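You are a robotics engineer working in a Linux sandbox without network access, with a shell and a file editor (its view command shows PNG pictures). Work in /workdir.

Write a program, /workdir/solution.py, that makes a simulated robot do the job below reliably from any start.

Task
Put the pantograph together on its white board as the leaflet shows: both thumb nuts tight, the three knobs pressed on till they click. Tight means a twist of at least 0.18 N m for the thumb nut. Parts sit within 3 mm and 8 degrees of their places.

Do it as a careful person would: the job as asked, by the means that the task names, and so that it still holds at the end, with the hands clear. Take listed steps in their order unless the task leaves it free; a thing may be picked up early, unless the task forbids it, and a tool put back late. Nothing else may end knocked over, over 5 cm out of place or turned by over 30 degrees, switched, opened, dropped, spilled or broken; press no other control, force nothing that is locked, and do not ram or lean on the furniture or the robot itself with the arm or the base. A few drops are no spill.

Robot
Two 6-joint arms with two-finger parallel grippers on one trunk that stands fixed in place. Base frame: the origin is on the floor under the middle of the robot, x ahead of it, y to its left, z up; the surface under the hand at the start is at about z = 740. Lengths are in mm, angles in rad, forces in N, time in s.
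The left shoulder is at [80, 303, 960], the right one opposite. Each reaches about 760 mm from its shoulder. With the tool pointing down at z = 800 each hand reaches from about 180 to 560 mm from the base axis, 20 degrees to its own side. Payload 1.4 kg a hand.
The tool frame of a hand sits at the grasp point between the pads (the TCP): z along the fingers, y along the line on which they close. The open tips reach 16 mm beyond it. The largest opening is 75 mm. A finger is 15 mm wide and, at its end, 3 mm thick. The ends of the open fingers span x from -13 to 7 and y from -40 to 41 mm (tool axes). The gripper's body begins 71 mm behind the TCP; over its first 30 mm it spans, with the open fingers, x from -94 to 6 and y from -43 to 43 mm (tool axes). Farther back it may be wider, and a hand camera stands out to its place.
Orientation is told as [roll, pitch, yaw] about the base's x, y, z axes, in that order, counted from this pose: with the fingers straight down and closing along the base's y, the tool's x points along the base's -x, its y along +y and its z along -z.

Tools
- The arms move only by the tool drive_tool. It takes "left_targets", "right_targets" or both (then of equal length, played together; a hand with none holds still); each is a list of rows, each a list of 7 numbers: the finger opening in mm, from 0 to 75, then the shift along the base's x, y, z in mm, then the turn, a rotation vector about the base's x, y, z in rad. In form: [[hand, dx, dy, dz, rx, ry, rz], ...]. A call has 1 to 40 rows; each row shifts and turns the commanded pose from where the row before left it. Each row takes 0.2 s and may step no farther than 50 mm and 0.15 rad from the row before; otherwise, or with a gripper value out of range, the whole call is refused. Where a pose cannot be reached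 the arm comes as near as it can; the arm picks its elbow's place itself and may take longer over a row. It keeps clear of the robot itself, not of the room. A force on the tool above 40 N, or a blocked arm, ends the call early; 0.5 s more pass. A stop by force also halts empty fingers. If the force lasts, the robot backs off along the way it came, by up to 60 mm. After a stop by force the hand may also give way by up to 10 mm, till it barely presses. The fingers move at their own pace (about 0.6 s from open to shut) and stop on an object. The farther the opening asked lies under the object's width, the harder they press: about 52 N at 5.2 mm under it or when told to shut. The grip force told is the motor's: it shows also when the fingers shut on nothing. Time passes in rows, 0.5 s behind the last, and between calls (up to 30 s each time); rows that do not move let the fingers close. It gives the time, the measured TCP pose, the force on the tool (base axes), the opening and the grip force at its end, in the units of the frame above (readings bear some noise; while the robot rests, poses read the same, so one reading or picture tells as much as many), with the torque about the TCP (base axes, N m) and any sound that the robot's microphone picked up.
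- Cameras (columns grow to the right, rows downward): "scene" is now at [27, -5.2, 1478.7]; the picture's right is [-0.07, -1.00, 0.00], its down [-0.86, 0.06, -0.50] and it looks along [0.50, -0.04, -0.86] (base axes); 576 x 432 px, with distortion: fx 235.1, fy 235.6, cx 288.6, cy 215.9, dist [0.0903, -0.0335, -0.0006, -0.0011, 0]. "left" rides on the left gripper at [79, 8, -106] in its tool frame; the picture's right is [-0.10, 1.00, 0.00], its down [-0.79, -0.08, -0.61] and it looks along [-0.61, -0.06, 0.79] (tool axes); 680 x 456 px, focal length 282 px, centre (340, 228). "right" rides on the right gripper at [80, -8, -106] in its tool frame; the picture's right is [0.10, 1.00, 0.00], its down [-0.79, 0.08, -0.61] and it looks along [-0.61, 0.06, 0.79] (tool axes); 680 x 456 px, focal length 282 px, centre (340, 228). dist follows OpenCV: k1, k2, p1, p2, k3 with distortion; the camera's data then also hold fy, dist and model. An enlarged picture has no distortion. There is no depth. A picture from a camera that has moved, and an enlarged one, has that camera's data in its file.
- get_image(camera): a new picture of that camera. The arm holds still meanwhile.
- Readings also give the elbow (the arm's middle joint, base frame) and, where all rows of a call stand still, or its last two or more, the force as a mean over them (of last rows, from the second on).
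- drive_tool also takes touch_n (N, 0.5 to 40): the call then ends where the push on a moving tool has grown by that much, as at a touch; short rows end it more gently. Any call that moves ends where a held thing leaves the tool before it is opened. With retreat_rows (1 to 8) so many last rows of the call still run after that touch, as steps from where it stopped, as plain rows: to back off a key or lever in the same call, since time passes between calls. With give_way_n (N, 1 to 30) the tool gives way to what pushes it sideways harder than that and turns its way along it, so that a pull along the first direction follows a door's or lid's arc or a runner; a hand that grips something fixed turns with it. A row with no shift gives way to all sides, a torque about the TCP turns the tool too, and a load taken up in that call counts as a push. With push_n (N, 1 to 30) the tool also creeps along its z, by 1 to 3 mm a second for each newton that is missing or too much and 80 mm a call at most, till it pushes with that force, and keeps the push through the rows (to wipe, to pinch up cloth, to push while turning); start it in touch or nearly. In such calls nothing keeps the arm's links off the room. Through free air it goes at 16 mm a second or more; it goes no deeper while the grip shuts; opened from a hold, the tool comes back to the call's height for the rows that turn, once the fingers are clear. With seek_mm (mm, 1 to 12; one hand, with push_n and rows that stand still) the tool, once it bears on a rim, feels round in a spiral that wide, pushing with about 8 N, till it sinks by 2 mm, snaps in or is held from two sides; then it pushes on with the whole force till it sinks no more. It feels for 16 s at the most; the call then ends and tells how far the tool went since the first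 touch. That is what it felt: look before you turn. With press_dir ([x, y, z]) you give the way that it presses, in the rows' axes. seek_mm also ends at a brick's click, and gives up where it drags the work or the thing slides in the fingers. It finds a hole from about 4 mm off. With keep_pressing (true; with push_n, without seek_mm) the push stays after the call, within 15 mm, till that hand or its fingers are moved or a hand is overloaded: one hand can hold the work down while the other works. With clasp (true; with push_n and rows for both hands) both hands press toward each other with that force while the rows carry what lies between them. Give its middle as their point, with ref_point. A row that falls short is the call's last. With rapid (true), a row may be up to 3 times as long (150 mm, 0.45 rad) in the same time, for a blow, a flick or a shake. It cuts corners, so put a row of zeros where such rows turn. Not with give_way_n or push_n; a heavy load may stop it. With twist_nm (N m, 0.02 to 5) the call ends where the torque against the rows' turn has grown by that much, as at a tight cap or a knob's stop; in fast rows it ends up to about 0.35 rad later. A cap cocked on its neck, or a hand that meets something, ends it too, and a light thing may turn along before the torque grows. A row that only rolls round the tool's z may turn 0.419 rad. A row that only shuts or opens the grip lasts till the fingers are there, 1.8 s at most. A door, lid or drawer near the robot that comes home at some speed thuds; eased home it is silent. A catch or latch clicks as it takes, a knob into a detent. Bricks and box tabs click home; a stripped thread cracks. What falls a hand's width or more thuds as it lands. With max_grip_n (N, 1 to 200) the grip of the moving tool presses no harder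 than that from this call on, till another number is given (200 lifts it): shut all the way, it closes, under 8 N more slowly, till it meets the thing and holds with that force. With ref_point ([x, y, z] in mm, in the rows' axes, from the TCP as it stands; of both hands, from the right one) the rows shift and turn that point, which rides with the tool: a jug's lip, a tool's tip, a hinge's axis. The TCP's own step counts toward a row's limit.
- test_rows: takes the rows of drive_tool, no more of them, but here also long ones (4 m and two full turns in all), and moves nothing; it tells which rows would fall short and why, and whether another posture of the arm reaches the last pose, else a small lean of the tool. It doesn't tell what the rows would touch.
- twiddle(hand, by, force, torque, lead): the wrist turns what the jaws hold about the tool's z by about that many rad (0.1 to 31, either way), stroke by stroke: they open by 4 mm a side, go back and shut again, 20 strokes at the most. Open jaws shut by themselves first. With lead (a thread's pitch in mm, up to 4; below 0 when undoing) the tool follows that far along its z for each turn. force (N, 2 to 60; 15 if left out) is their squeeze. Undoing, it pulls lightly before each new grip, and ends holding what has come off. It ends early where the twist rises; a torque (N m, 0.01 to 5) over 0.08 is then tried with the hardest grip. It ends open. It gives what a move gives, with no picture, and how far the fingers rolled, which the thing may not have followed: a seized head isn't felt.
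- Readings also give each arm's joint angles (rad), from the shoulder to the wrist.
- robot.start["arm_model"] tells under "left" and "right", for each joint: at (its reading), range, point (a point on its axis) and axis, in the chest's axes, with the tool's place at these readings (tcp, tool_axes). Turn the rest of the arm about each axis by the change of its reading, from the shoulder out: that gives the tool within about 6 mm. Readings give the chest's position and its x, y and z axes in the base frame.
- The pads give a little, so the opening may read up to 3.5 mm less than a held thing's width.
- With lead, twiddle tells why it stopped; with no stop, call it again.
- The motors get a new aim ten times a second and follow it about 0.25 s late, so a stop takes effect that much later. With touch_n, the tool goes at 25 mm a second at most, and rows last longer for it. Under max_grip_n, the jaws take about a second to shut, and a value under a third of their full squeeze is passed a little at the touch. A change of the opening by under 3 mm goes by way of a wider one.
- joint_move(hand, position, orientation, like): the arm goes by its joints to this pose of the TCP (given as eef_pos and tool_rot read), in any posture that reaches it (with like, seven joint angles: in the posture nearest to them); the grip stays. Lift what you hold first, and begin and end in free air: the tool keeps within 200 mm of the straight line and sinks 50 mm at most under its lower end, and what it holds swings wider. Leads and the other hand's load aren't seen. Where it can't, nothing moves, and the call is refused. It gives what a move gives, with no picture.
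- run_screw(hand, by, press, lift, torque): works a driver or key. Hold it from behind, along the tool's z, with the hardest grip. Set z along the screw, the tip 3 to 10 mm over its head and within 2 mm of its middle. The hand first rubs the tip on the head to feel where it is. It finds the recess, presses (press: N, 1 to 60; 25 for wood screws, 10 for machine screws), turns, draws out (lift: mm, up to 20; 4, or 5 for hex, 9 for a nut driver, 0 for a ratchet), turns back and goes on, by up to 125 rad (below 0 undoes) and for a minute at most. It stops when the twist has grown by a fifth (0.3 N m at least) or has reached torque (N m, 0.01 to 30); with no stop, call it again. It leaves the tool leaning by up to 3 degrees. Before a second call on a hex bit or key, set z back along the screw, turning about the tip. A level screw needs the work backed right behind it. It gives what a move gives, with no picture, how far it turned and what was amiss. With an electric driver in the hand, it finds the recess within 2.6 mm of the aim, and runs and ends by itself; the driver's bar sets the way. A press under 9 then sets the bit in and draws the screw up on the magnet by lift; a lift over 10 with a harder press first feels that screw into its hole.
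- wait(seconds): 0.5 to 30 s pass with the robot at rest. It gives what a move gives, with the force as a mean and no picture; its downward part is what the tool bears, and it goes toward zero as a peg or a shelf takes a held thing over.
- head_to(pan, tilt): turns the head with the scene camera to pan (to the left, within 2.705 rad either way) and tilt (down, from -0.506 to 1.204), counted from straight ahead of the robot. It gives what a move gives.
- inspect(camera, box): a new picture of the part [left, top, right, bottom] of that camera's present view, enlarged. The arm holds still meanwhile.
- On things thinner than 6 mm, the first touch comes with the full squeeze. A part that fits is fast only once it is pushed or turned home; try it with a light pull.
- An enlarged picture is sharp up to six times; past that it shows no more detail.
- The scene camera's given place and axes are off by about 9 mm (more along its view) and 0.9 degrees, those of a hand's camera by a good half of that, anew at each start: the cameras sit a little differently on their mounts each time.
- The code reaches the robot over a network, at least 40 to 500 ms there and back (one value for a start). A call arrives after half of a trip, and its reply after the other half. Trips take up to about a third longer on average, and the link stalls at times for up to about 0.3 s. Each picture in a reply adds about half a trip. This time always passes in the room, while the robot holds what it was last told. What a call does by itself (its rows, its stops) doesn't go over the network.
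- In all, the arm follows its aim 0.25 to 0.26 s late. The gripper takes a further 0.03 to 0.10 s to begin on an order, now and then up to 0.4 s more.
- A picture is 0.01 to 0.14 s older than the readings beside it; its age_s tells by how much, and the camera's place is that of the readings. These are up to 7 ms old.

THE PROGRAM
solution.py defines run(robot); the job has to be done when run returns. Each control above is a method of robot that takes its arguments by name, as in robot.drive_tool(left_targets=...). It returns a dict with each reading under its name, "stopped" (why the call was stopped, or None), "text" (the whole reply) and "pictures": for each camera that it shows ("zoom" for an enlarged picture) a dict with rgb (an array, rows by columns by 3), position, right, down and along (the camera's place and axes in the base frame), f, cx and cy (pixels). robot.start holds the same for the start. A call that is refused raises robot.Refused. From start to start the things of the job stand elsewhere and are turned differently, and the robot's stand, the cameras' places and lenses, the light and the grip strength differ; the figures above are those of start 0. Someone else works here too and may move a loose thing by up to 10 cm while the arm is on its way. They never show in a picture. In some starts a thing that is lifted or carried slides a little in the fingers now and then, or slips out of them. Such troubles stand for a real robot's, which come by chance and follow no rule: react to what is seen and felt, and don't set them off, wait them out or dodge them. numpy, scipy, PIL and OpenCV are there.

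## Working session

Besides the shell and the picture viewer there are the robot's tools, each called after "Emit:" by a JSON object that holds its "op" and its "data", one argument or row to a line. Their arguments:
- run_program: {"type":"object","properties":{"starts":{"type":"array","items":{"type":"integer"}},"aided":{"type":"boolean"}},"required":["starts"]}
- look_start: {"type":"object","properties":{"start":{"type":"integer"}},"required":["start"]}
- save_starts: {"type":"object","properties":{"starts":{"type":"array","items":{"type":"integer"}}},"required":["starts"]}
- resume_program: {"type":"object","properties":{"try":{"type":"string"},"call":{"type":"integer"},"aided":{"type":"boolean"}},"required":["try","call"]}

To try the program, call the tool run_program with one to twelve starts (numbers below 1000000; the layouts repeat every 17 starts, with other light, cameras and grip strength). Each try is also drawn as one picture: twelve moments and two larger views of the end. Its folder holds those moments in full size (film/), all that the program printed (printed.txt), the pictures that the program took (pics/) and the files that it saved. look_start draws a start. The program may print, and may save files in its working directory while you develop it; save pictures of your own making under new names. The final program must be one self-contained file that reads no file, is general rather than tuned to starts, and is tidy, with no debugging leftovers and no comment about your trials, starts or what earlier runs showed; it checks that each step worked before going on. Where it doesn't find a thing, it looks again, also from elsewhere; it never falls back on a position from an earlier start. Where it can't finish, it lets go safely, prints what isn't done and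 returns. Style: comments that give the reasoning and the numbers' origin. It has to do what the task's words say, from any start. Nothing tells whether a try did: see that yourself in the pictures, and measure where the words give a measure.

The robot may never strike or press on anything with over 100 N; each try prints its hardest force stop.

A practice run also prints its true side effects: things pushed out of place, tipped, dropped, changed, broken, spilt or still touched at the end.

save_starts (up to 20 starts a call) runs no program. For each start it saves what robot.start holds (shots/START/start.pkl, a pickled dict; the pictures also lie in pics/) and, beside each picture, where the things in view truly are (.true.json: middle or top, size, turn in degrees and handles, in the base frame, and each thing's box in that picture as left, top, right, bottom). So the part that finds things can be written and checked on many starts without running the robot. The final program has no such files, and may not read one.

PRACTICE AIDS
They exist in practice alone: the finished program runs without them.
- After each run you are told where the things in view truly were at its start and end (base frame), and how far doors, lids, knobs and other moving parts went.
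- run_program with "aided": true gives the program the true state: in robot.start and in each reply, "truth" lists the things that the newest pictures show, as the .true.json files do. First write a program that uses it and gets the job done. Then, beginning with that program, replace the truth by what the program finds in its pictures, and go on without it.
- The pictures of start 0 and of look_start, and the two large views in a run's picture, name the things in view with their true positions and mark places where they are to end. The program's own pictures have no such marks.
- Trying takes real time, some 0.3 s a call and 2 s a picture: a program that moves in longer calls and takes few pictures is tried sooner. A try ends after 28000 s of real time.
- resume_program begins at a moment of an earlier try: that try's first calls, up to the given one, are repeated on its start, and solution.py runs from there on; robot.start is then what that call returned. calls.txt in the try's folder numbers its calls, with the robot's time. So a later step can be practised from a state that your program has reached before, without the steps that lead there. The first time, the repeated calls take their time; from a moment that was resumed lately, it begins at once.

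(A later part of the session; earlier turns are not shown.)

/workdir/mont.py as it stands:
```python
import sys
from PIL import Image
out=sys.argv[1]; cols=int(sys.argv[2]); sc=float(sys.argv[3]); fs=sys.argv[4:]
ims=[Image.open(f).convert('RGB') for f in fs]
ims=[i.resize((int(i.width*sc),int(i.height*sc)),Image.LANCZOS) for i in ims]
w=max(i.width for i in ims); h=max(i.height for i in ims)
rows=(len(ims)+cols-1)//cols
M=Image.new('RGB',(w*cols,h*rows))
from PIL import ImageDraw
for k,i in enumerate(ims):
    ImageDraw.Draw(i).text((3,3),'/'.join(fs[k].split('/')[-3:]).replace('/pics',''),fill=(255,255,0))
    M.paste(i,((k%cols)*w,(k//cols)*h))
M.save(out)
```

View /tmp/m.png

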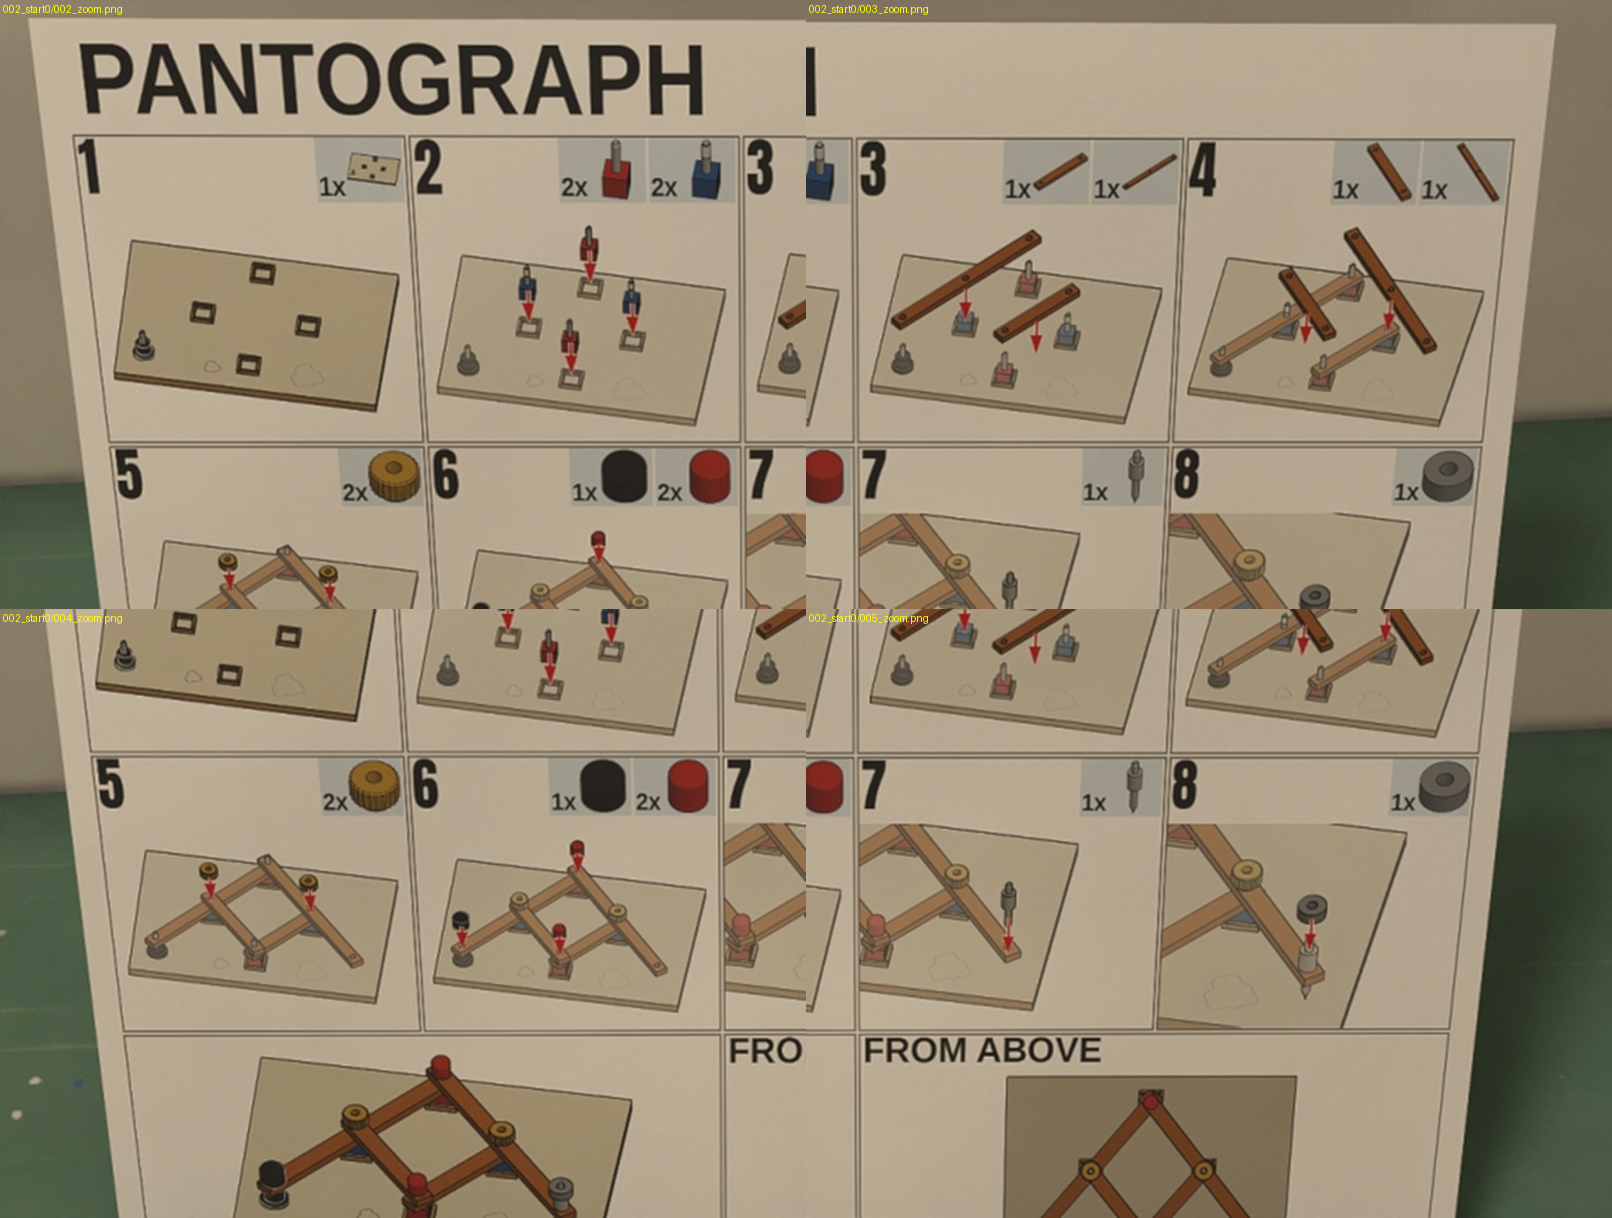

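View /tmp/m2.png

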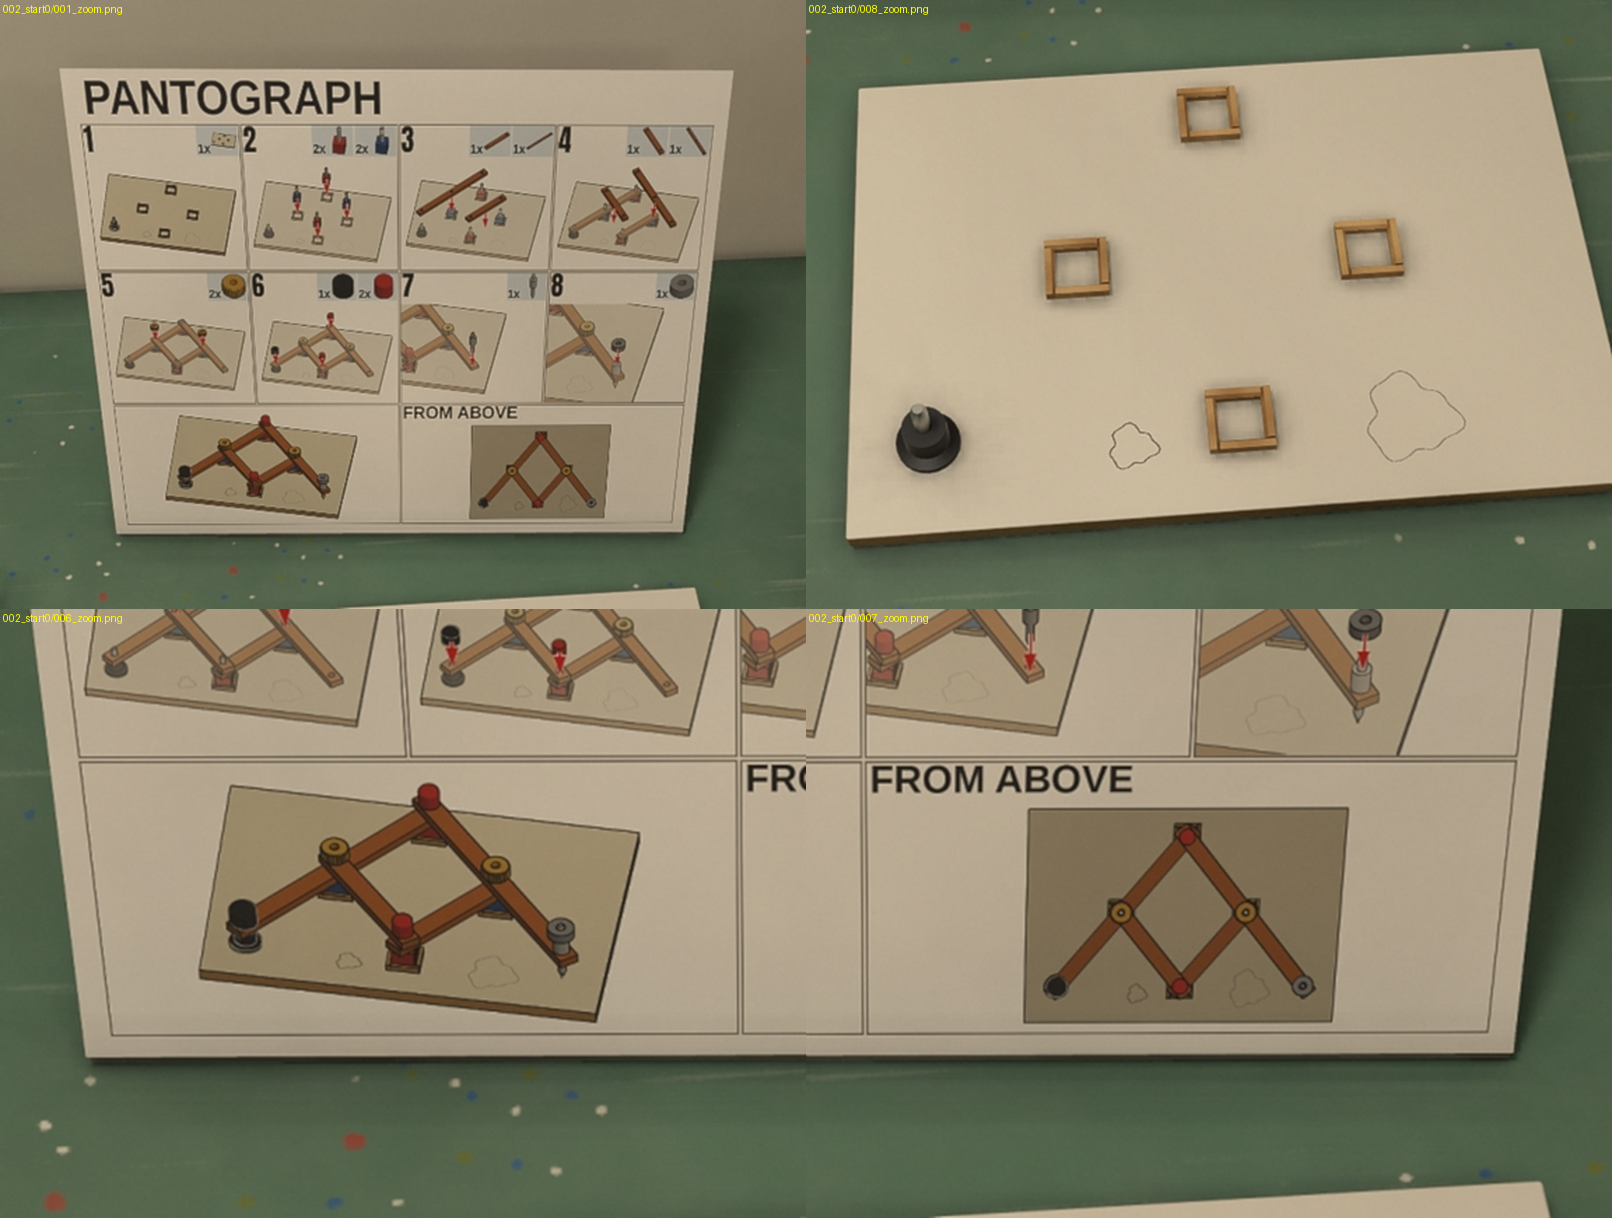

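```bash
cd /workdir && python3 - <<'EOF'
import json,pickle
from PIL import Image
for s in range(17):
    T={}
    for c in ['scene','left','right']:
        for t in json.load(open(f'shots/{s}/pics/000_{c}.true.json'))['things']:
            T[(t['name'],tuple(t['centre']))]=t
    st=pickle.load(open(f'shots/{s}/start.pkl','rb'))
    print(s, st['left_eef_pos'], st['right_eef_pos'], st['chest position'], st['head pan, tilt'])
    print('   ', '; '.join(f"{t['name'][:1]+t['name'].split()[-1][:2]} {t['centre'][0]:.0f},{t['centre'][1]:.0f},{t['foot_top_z'][0]:.0f}"+(f" y{t['yaw']:.0f} L{t['size'][0]:.0f}" if 'bar' in t['name'] else '')+(f" TILT{t['tilt']}" if t['tilt'] else '') for t in T.values()))
    im=Image.fromarray(st['pictures']['scene']['rgb']).crop((90,50,490,310)); im.save(f'/tmp/s{s}.png')
import collections
S=collections.defaultdict(set)
for s in range(17):
    for t in json.load(open(f'shots/{s}/pics/000_scene.true.json'))['things']:
        S[t['name']].add(tuple(t['size']))
print(S)
EOF
python3 mont.py /tmp/m.png 3 1.5 /tmp/s{0..8}.png;python3 mont.py /tmp/m2.png 3 1.5 /tmp/s{9..16}.png
```

```text
0 [314.3, 354.8, 950.9] [304.5, -375.1, 1006.7] [-0.0, -0.1, 960.1] [-0.072, 1.045]
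    tfo 333,-417,740; tfo 484,-352,740; pfo 342,-471,740; pfo 449,-406,740; lba 509,238,752 y10 L272; sba 500,289,752 y10 L150; lba 492,340,752 y10 L272; sba 483,392,752 y10 L150; lho 574,-387,746; rwe 302,-356,740; tnu 681,-420,740; tnu 410,-461,740; pkn 292,-287,740; pkn 401,-357,740; akn 393,-406,740; bre 496,315,740 y-80 L200
1 [284.0, 427.6, 957.0] [233.9, -490.5, 1019.9] [0.1, -0.1, 959.9] [0.035, 1.091]
    tfo 352,-210,740; tfo 501,-216,740; pfo 441,-345,740; pfo 344,-423,740; lba 468,325,752 y4 L272; sba 465,376,752 y4 L150; lba 461,428,752 y4 L272; sba 458,480,752 y4 L150; lho 534,-350,746; rwe 532,-273,740; tnu 391,-421,740; tnu 675,-288,740; pkn 666,-1,740; pkn 481,-287,740; akn 422,-190,740; bre 463,402,740 y-86 L200
2 [292.0, 413.7, 957.6] [270.7, -578.2, 959.2] [-0.1, 0.2, 960.0] [-0.047, 0.897]
    tfo 547,-348,740; tfo 441,-191,740; pfo 399,-242,740; pfo 528,-301,740; lba 453,325,752 y-7 L272; sba 459,376,752 y-7 L150; lba 466,428,752 y-7 L272; sba 472,480,752 y-7 L150; lho 449,-348,746; rwe 304,-242,740; tnu 524,-403,740; tnu 376,-344,740; pkn 556,-230,740; pkn 286,-419,740; akn 415,-412,740; bre 462,402,740 y-97 L200
3 [309.4, 369.3, 977.1] [281.6, -357.7, 988.2] [-0.1, 0.0, 960.1] [0.07, 1.091]
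    tfo 513,-259,740; tfo 380,-435,740; pfo 385,-292,740; pfo 269,-304,740; lba 333,272,752 y-11 L272; sba 343,323,752 y-11 L150; lba 353,375,752 y-11 L272; sba 363,426,752 y-11 L150; lho 295,-377,746; rwe 477,-469,740; tnu 318,-272,740; tnu 626,-231,740; pkn 374,-343,740; pkn 241,-362,740; akn 449,-375,740; hbl 295,-377,740
4 [306.6, 384.4, 956.9] [233.7, -603.3, 959.1] [0.0, 0.0, 959.8] [0.014, 1.133]
    tfo 272,-313,740; tfo 407,-263,740; pfo 378,-344,740; pfo 544,-304,740; lba 482,261,752 y-2 L272; sba 484,313,752 y-2 L150; lba 486,365,752 y-2 L272; sba 488,417,752 y-2 L150; lho 429,-439,746; rwe 575,-416,740; tnu 647,-278,740; tnu 316,-369,740; pkn 548,-362,740; pkn 354,-483,740; akn 351,-274,740; bre 485,339,740 y-92 L200
5 [302.1, 394.9, 982.8] [338.7, -293.9, 983.5] [-0.1, -0.1, 960.0] [0.044, 1.033]
    tfo 355,-338,740; tfo 527,-433,740; pfo 680,-234,740; pfo 442,-297,740; lba 506,344,752 y26 L272; sba 484,391,752 y26 L150; lba 461,438,752 y26 L272; sba 439,485,752 y26 L150; lho 623,-367,746; rwe 411,-232,740; tnu 469,-415,740; tnu 305,-206,740; pkn 305,-377,740; pkn 541,-195,740; akn 398,-293,740; bre 472,414,740 y-64 L200
6 [296.0, 406.0, 956.5] [262.5, -585.3, 959.7] [-0.0, 0.2, 960.0] [0.084, 1.023]
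    tfo 452,-191,740; tfo 482,-376,740; pfo 570,-304,740; pfo 306,-272,740; lba 399,342,752 y-17 L272; sba 415,392,752 y-17 L150; lba 430,441,752 y-17 L272; sba 445,491,752 y-17 L150; lho 647,-298,746; rwe 481,-330,740; tnu 546,-223,740; tnu 390,-291,740; pkn 406,-345,740; pkn 501,-446,740; akn 650,-362,740; bre 422,416,740 y-107 L200
7 [259.1, 84.0, 988.7] [261.8, -461.8, 1012.1] [-0.0, 0.1, 960.1] [0.349, 1.201]
    tfo 528,-73,740; tfo 229,-279,740; pfo 500,-257,740; pfo 343,-326,740; lba 350,411,752 y-11 L272; sba 359,462,752 y-11 L150; lba 369,513,752 y-11 L272; sba 379,564,752 y-11 L150; lho 422,-268,746; rwe 343,-91,740; tnu 528,-23,740; tnu 236,-114,740; pkn 331,-172,740; pkn 577,-44,740; akn 420,-162,740; pbo 347,140,740
8 [315.4, 346.3, 955.9] [280.6, -408.6, 958.4] [-0.0, 0.0, 960.2] [-0.171, 0.995]
    tfo 292,-314,740; tfo 249,-352,740; pfo 550,-390,740; pfo 347,-321,740; lba 348,235,752 y3 L272; sba 346,287,752 y3 L150; lba 343,339,752 y3 L272; sba 341,391,752 y3 L150; lho 469,-349,746; rwe 212,-541,740; tnu 281,-457,740; tnu 606,-320,740; pkn 429,-427,740; pkn 580,-474,740; akn 391,-522,740; bre 345,313,740 y-87 L200
9 [312.8, 358.4, 957.3] [309.0, -311.9, 1026.8] [-0.2, 0.1, 960.0] [-0.005, 1.154]
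    tfo 297,-447,740; tfo 309,-251,740; pfo 357,-445,740; pfo 199,-239,740; lba 323,262,752 y-19 L272; sba 340,311,752 y-19 L150; lba 357,360,752 y-19 L272; sba 374,410,752 y-19 L150; lho 325,-341,746; rwe 402,-378,740; tnu 598,-238,740; tnu 489,-366,740; pkn 403,-267,740; pkn 205,-354,740; akn 516,-189,740; bre 348,336,740 y-109 L200
10 [316.3, 104.4, 959.2] [291.8, -561.1, 958.5] [-0.0, -0.1, 959.9] [0.056, 0.997]
    tfo 431,-217,740; tfo 403,-339,740; pfo 570,-330,740; pfo 465,-277,740; lba 484,333,752 y-3 L272; sba 487,385,752 y-3 L150; lba 489,437,752 y-3 L272; sba 492,489,752 y-3 L150; lho 527,-387,746; rwe 716,-314,740; tnu 563,-221,740; tnu 352,-366,740; pkn 644,-145,740; pkn 702,-366,740; akn 504,-207,740; pbo 447,40,740
11 [283.8, 428.4, 955.1] [357.2, -222.4, 958.0] [0.0, 0.0, 960.0] [0.155, 1.152]
    tfo 529,-334,740; tfo 188,-237,740; pfo 279,-290,740; pfo 283,-353,740; lba 375,385,752 y14 L272; sba 362,436,752 y14 L150; lba 350,487,752 y14 L272; sba 338,537,752 y14 L150; lho 403,-230,746; rwe 523,-113,740; tnu 345,-156,740; tnu 473,-316,740; pkn 405,-168,740; pkn 534,-263,740; akn 420,-300,740; hbl 403,-230,740
12 [272.6, 25.3, 993.6] [284.0, -272.6, 998.8] [-0.1, 0.0, 959.9] [0.04, 1.141]
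    tfo 322,-232,740; tfo 404,-215,740; pfo 503,-212,740; pfo 407,-259,740; lba 335,313,752 y-21 L272; sba 354,361,752 y-21 L150; lba 372,410,752 y-21 L272; sba 390,459,752 y-21 L150; lho 412,-351,746; rwe 422,-417,740; tnu 227,-409,740; tnu 348,-406,740; pkn 281,-235,740; pkn 204,-252,740; akn 242,-349,740; pbo 347,40,740
13 [303.2, 393.4, 957.8] [336.9, -327.0, 957.9] [0.0, -0.1, 960.1] [-0.044, 1.201]
    tfo 345,-332,740; tfo 569,-324,740; pfo 306,-233,740; pfo 260,-240,740; lba 396,332,752 y5 L272; sba 391,384,752 y5 L150; lba 387,436,752 y5 L272; sba 382,487,752 y5 L150; lho 441,-281,746; tnu 645,-318,740; tnu 255,-409,740; pkn 512,-260,740; pkn 386,-240,740; akn 254,-309,740; hbl 441,-281,740; bre 389,410,740 y-85 L200
14 [271.7, -3.0, 961.0] [304.6, -321.2, 957.9] [-0.1, 0.1, 959.9] [-0.126, 1.093]
    tfo 364,-477,740; tfo 253,-502,740; pfo 246,-316,740; pfo 197,-448,740; lba 381,243,752 y11 L272; sba 371,294,752 y11 L150; lba 362,345,752 y11 L272; sba 352,396,752 y11 L150; lho 436,-419,746; rwe 553,-284,740; tnu 199,-378,740; tnu 508,-459,740; pkn 511,-159,740; pkn 313,-320,740; akn 476,-327,740; pbo 347,-60,740
15 [303.6, 391.8, 956.5] [326.7, -278.7, 1004.4] [0.2, 0.1, 959.9] [-0.154, 1.059]
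    tfo 548,-305,740; tfo 309,-301,740; pfo 468,-340,740; pfo 286,-425,740; lba 503,306,752 y-13 L272; sba 515,357,752 y-13 L150; lba 527,407,752 y-13 L272; sba 539,458,752 y-13 L150; lho 459,-268,746; rwe 251,-217,740; tnu 450,-434,740; tnu 276,-353,740; pkn 367,-301,740; pkn 379,-194,740; akn 561,-222,740; hbl 459,-268,740
16 [317.3, 110.5, 957.9] [244.7, -485.8, 1009.0] [0.2, -0.0, 959.9] [0.241, 1.136]
    tfo 366,-342,740; tfo 318,-216,740; pfo 508,-273,740; pfo 380,-287,740; lba 468,383,752 y28 L272; sba 444,429,752 y28 L150; lba 420,475,752 y28 L272; lho 437,-328,746; rwe 674,-101,740; tnu 742,-251,740; tnu 420,-231,740; pkn 437,-144,740; pkn 317,-283,740; akn 532,-193,740; pbo 447,90,740; hbl 437,-328,740
defaultdict(<class 'set'>, {'threaded foot': {(22.0, 22.0, 50.0)}, 'pivot foot': {(22.0, 22.0, 49.0)}, 'long bar': {(272.0, 20.0, 9.0)}, 'short bar': {(150.0, 20.0, 9.0)}, 'lead holder': {(16.0, 16.0, 71.0)}, 'ring weight': {(26.0, 26.0, 10.0)}, 'thumb nut': {(27.0, 27.0, 16.0)}, 'pivot knob': {(20.0, 20.0, 18.0)}, 'anchor knob': {(27.0, 27.0, 18.0)}, 'bar rest': {(200.0, 100.0, 12.0)}, 'holder block': {(40.0, 40.0, 44.0)}, 'pantograph board': {(390.0, 270.0, 54.0)}})
```

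View /tmp/m.png

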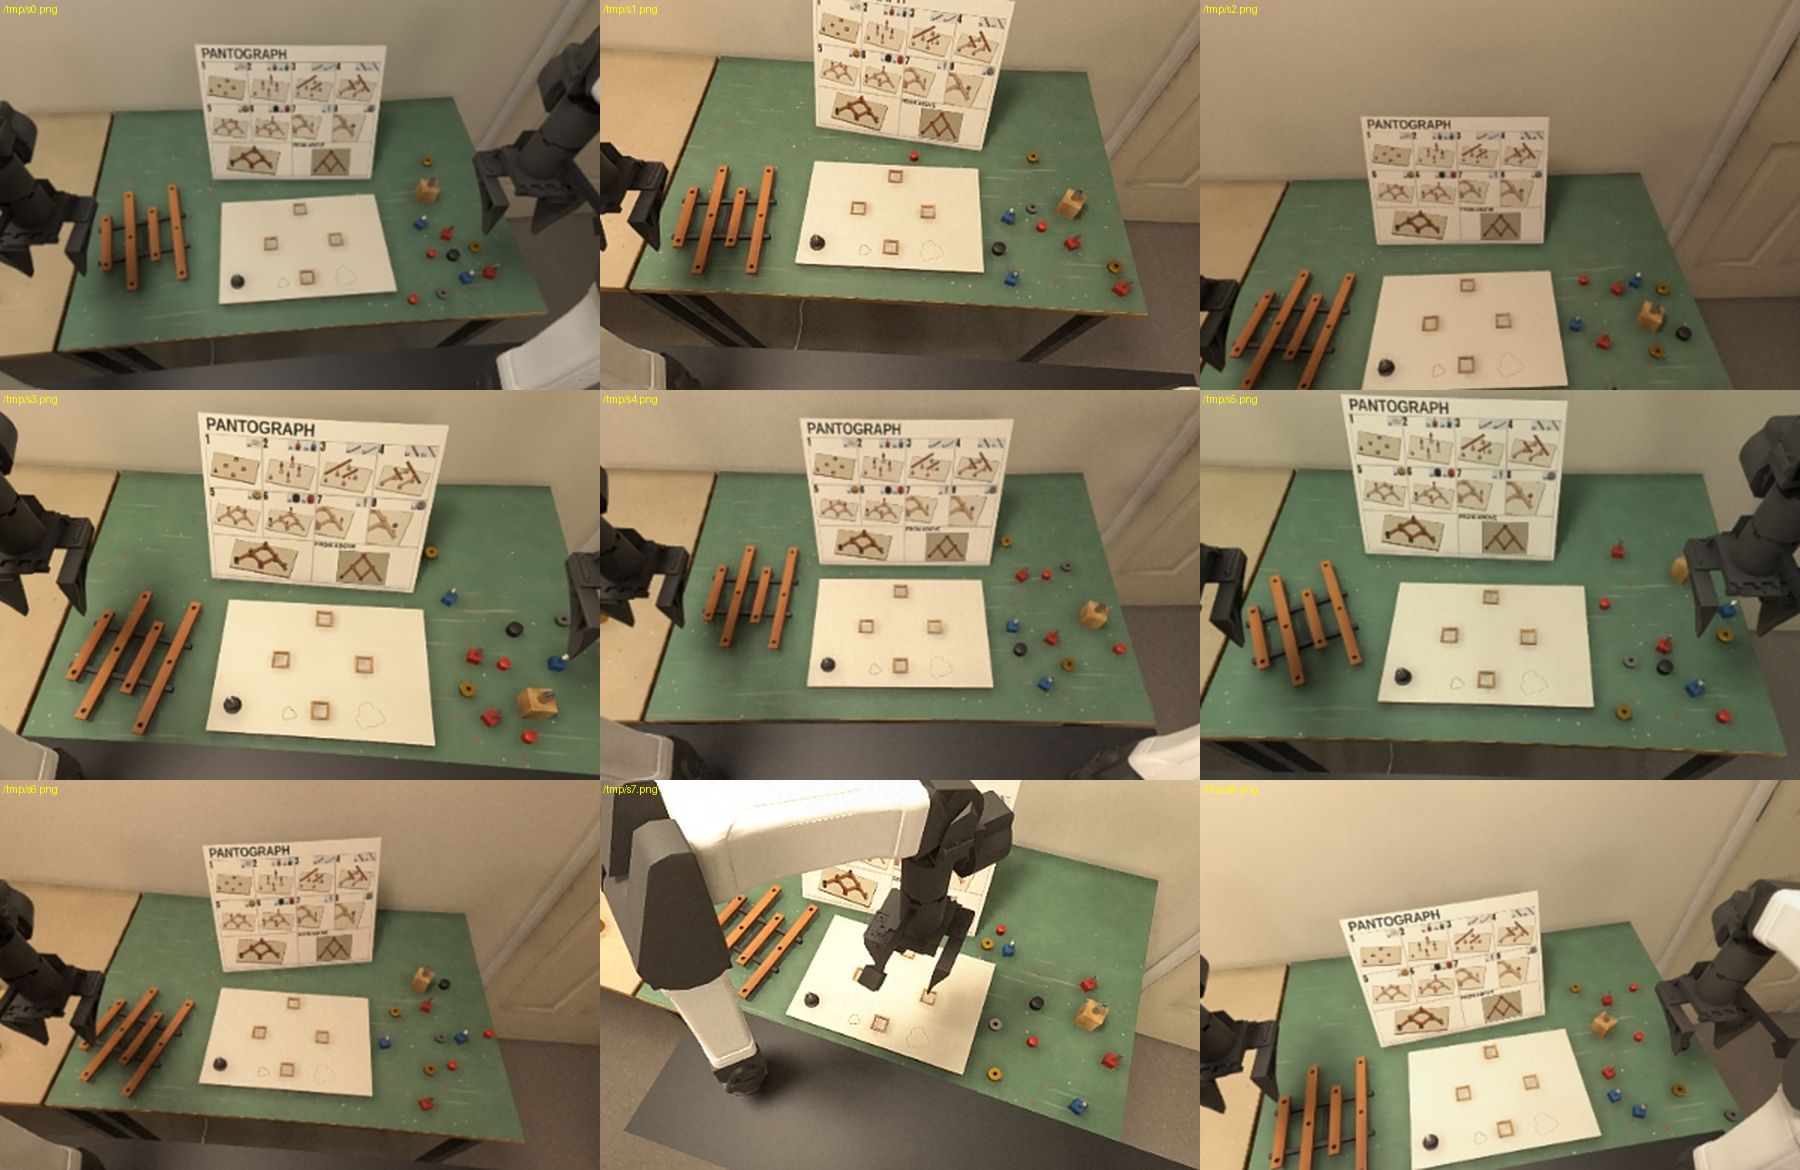

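View /tmp/m2.png

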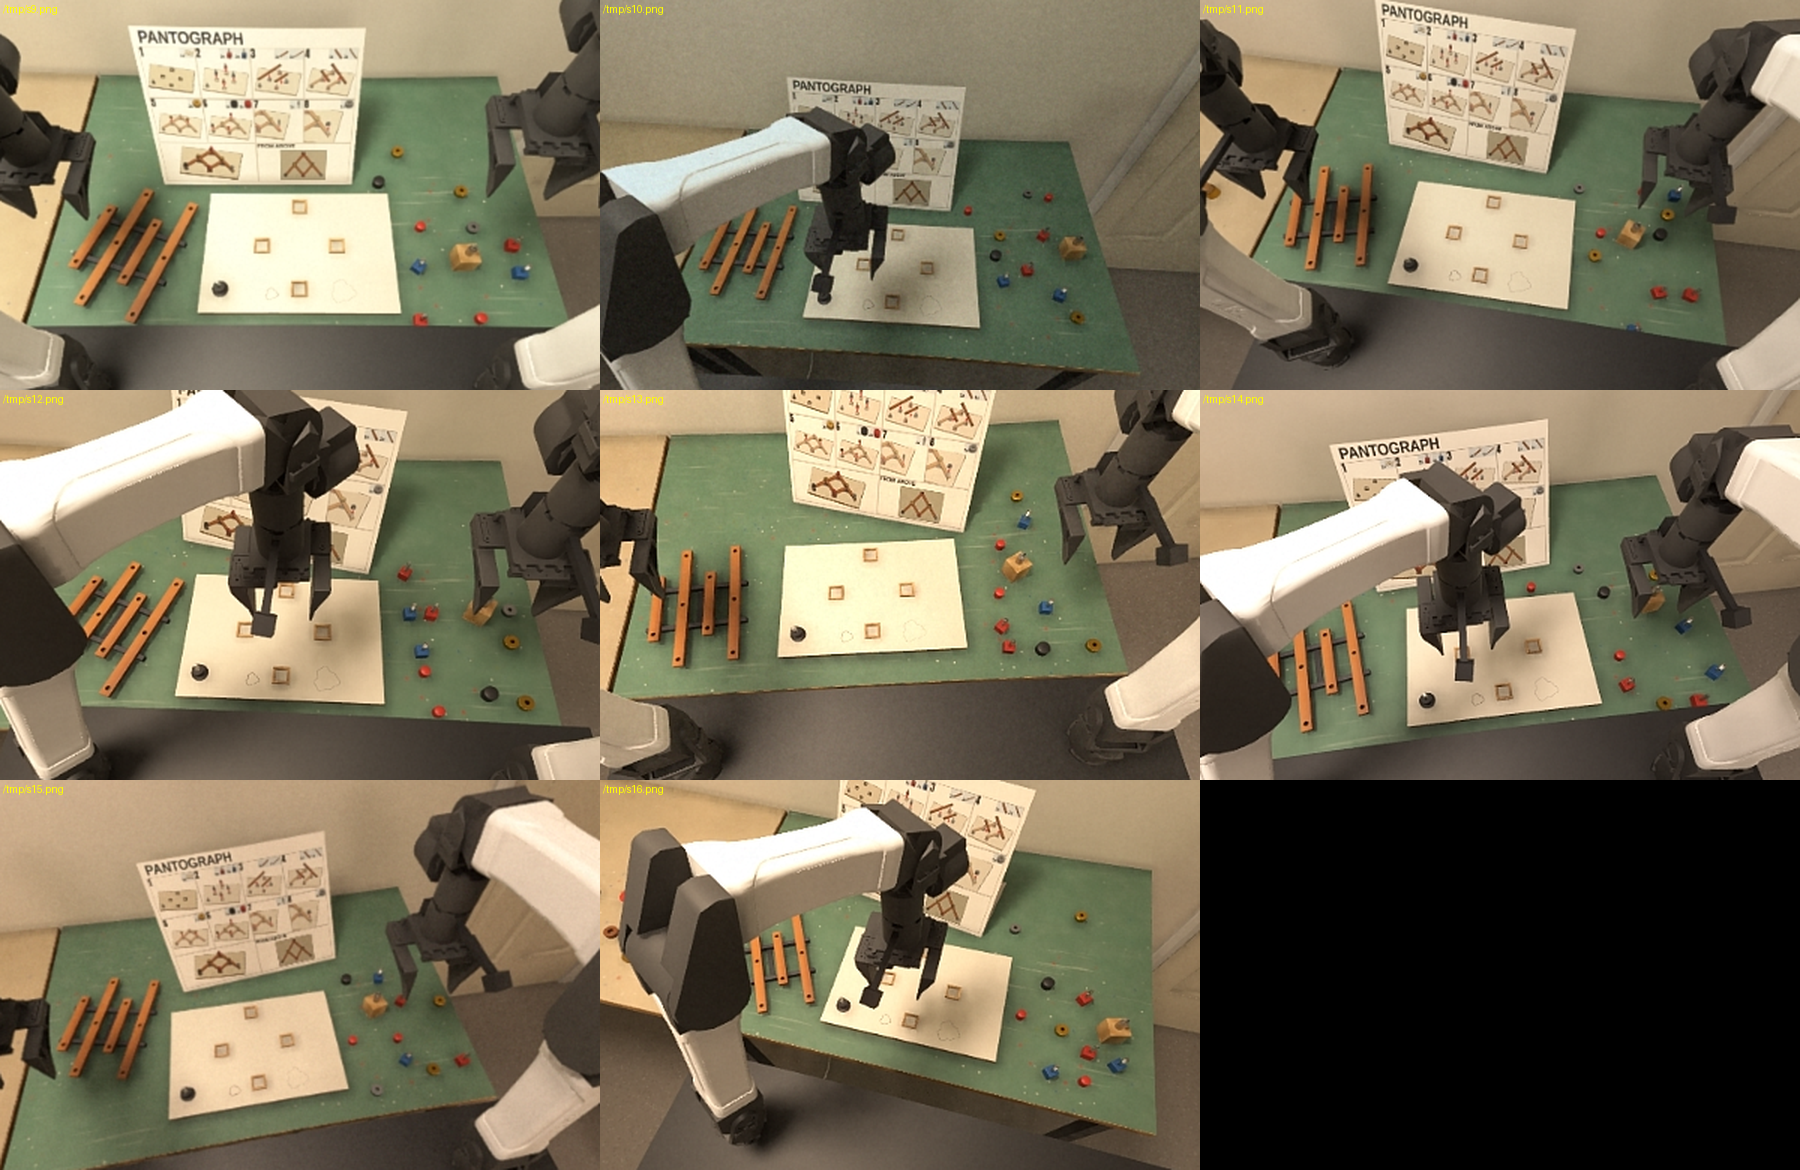

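```bash
cd /workdir && cat > solution.py <<'EOF'
import numpy as np, pickle, os, time, sys
from scipy.spatial.transform import Rotation as Rot
R0=np.diag([-1.,1,-1])
def run(robot):
    print(os.getcwd(), os.cpu_count(), sys.version)
    s = robot.start
    def show(r,tag=''):
        print(tag, 't',r['t'], r['right_eef_pos'], r['right_tool_rot'], 'F',r['right_wrist_force'], r['right_moment'], r['right_joint angles'], r['stopped'], list(r['pictures']))
    def mv(d,rv=(0,0,0),n=1,w=75,**k):
        rows=[[w]+list(np.array(d)/n)+list(np.array(rv)/n)]*n
        t=time.time()
        r=robot.drive_tool(right_targets=rows,**k)
        show(r,f'{d} {rv} [{time.time()-t:.2f}]')
        return r
    show(s)
    r=mv([0,0,0]); print(r['text']); print(r.keys())
    mv([0,0,0])
    mv([60,0,-160],n=8)
    mv([0,0,0])
    mv([0,0,0])
    for i in range(8): mv([1,0,0])
    for i in range(12): mv([-1,0,0])
    for i in range(8): mv([0,1,0])
    for i in range(12): mv([0,-1,0])
    for i in range(8): mv([0,0,1])
    for i in range(8): mv([0,0,-1])
    t=time.time()
    r=robot.get_image(camera='right'); print(r['text'], time.time()-t, r.keys())
    for b in [[240,80,440,220],[140,80,340,220],[340,80,540,220],[240,180,440,320],[340,180,540,320],[280,260,440,380]]:
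        t=time.time()
        r=robot.inspect(camera='right',box=b); print(r['text'], time.time()-t, r.keys())
EOF
```

```text
(no output)
```

Emit:
{"op": "run_program", "data": {
  "starts": [0],
  "aided": true
}}

```text
start 0: the program ran to its end; ended at 50 s after 68 calls; force stops 0; side effects: none; picture: runs/003_start0/film.png
truly, at the start (base frame, mm): threaded foot middle [333.0, -417.0, 765.0], turned -76.0 degrees; threaded foot middle [484.0, -352.0, 765.0], turned 39.0 degrees; pivot foot middle [342.0, -471.0, 765.0], turned 64.0 degrees; pivot foot middle [449.0, -406.0, 765.0], turned 64.0 degrees; long bar middle [509.0, 238.0, 756.0], turned 10.0 degrees; short bar middle [500.0, 289.0, 756.0], turned 10.0 degrees; long bar middle [492.0, 340.0, 756.0], turned 10.0 degrees; short bar middle [483.0, 392.0, 756.0], turned 10.0 degrees; lead holder middle [574.0, -387.0, 782.0], turned -99.0 degrees; ring weight middle [302.0, -356.0, 745.0], turned 57.0 degrees; thumb nut middle [681.0, -420.0, 748.0], turned 154.0 degrees; thumb nut middle [410.0, -461.0, 748.0], turned 54.0 degrees; pivot knob middle [292.0, -287.0, 749.0], turned -11.0 degrees; pivot knob middle [401.0, -357.0, 749.0], turned 10.0 degrees; anchor knob middle [393.0, -406.0, 749.0], turned -72.0 degrees; bar rest middle [496.0, 315.0, 746.0], turned -80.0 degrees
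truly, at the end (base frame, mm): threaded foot middle [333.0, -417.0, 765.0], turned -76.0 degrees; threaded foot middle [484.0, -352.0, 765.0], turned 39.0 degrees; pivot foot middle [342.0, -471.0, 765.0], turned 64.0 degrees; pivot foot middle [449.0, -406.0, 765.0], turned 64.0 degrees; long bar middle [509.0, 238.0, 756.0], turned 10.0 degrees; short bar middle [500.0, 289.0, 756.0], turned 10.0 degrees; long bar middle [492.0, 340.0, 756.0], turned 10.0 degrees; short bar middle [483.0, 392.0, 756.0], turned 10.0 degrees; lead holder middle [574.0, -387.0, 782.0], turned -99.0 degrees; ring weight middle [302.0, -356.0, 745.0], turned 57.0 degrees; thumb nut middle [681.0, -420.0, 748.0], turned 154.0 degrees; thumb nut middle [410.0, -461.0, 748.0], turned 54.0 degrees; pivot knob middle [292.0, -287.0, 749.0], turned -11.0 degrees; pivot knob middle [401.0, -357.0, 749.0], turned 10.0 degrees; anchor knob middle [393.0, -406.0, 749.0], turned -72.0 degrees; holder block middle [574.0, -387.0, 762.0], turned -99.0 degrees
None []
[0, 0, -1] (0, 0, 0) [0.44] t 43.7 [358.3, -376.6, 847.7] [0.007, -0.003, 0.011] F [-0.2, 0.1, -0.8] [0.0, 0.01, -0.04] [-0.223, 0.41, 0.0, 1.869, 0.86, 1.562, -0.234] None []
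[0, 0, -1] (0, 0, 0) [0.90] t 44.5 [358.6, -376.3, 847.6] [0.007, -0.003, 0.011] F [-0.2, 0.6, 0.0] [-0.01, 0.01, 0.02] [-0.222, 0.41, 0.0, 1.869, 0.86, 1.562, -0.232] None []
[0, 0, -1] (0, 0, 0) [0.60] t 45.3 [358.5, -376.4, 847.7] [0.007, -0.003, 0.011] F [-0.5, 0.4, -1.4] [-0.01, -0.02, -0.01] [-0.222, 0.41, 0.0, 1.869, 0.86, 1.562, -0.234] None []
[0, 0, -1] (0, 0, 0) [0.61] t 46.1 [358.6, -376.7, 847.6] [0.007, -0.003, 0.011] F [-0.2, 0.7, -0.3] [-0.01, -0.02, -0.04] [-0.223, 0.41, 0.0, 1.869, 0.86, 1.562, -0.234] None []
[0, 0, -1] (0, 0, 0) [0.49] t 46.8 [358.7, -377.1, 847.7] [0.007, -0.005, 0.011] F [0.3, 1.1, 0.7] [0.03, -0.01, -0.03] [-0.223, 0.41, 0.0, 1.869, 0.859, 1.562, -0.234] None []
[0, 0, -1] (0, 0, 0) [0.45] t 47.6 [358.8, -377.2, 847.6] [0.007, -0.005, 0.011] F [-0.2, -0.7, -0.6] [0.0, 0.0, 0.0] [-0.223, 0.41, 0.0, 1.869, 0.859, 1.562, -0.234] None []
[0, 0, -1] (0, 0, 0) [0.43] t 48.4 [359.1, -377.3, 847.3] [0.007, -0.007, 0.01] F [-1.1, 1.0, 0.5] [0.01, -0.02, -0.02] [-0.223, 0.412, 0.0, 1.869, 0.857, 1.562, -0.234] None []
[0, 0, -1] (0, 0, 0) [0.52] t 49.2 [359.8, -377.5, 847.2] [0.005, -0.011, 0.01] F [1.2, 0.0, -0.2] [0.0, 0.03, -0.01] [-0.223, 0.41, 0.0, 1.869, 0.853, 1.562, -0.234] None []
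taken 0.8448617458343506 dict_keys(['stopped', 'text', 'taken', 'truth', 'pictures'])
3.26 times; it has an f, cx and cy of its own 0.57389235496521 dict_keys(['stopped', 'text', '3.26 times; it has an f, cx and cy of its own', 'truth', 'pictures'])
3.26 times; it has an f, cx and cy of its own 0.5234029293060303 dict_keys(['stopped', 'text', '3.26 times; it has an f, cx and cy of its own', 'truth', 'pictures'])
3.26 times; it has an f, cx and cy of its own 0.4927377700805664 dict_keys(['stopped', 'text', '3.26 times; it has an f, cx and cy of its own', 'truth', 'pictures'])
3.26 times; it has an f, cx and cy of its own 0.5264410972595215 dict_keys(['stopped', 'text', '3.26 times; it has an f, cx and cy of its own', 'truth', 'pictures'])
3.26 times; it has an f, cx and cy of its own 0.52764892578125 dict_keys(['stopped', 'text', '3.26 times; it has an f, cx and cy of its own', 'truth', 'pictures'])
3.80 times; it has an f, cx and cy of its own 0.486863374710083 dict_keys(['stopped', 'text', '3.80 times; it has an f, cx and cy of its own', 'truth', 'pictures'])
```

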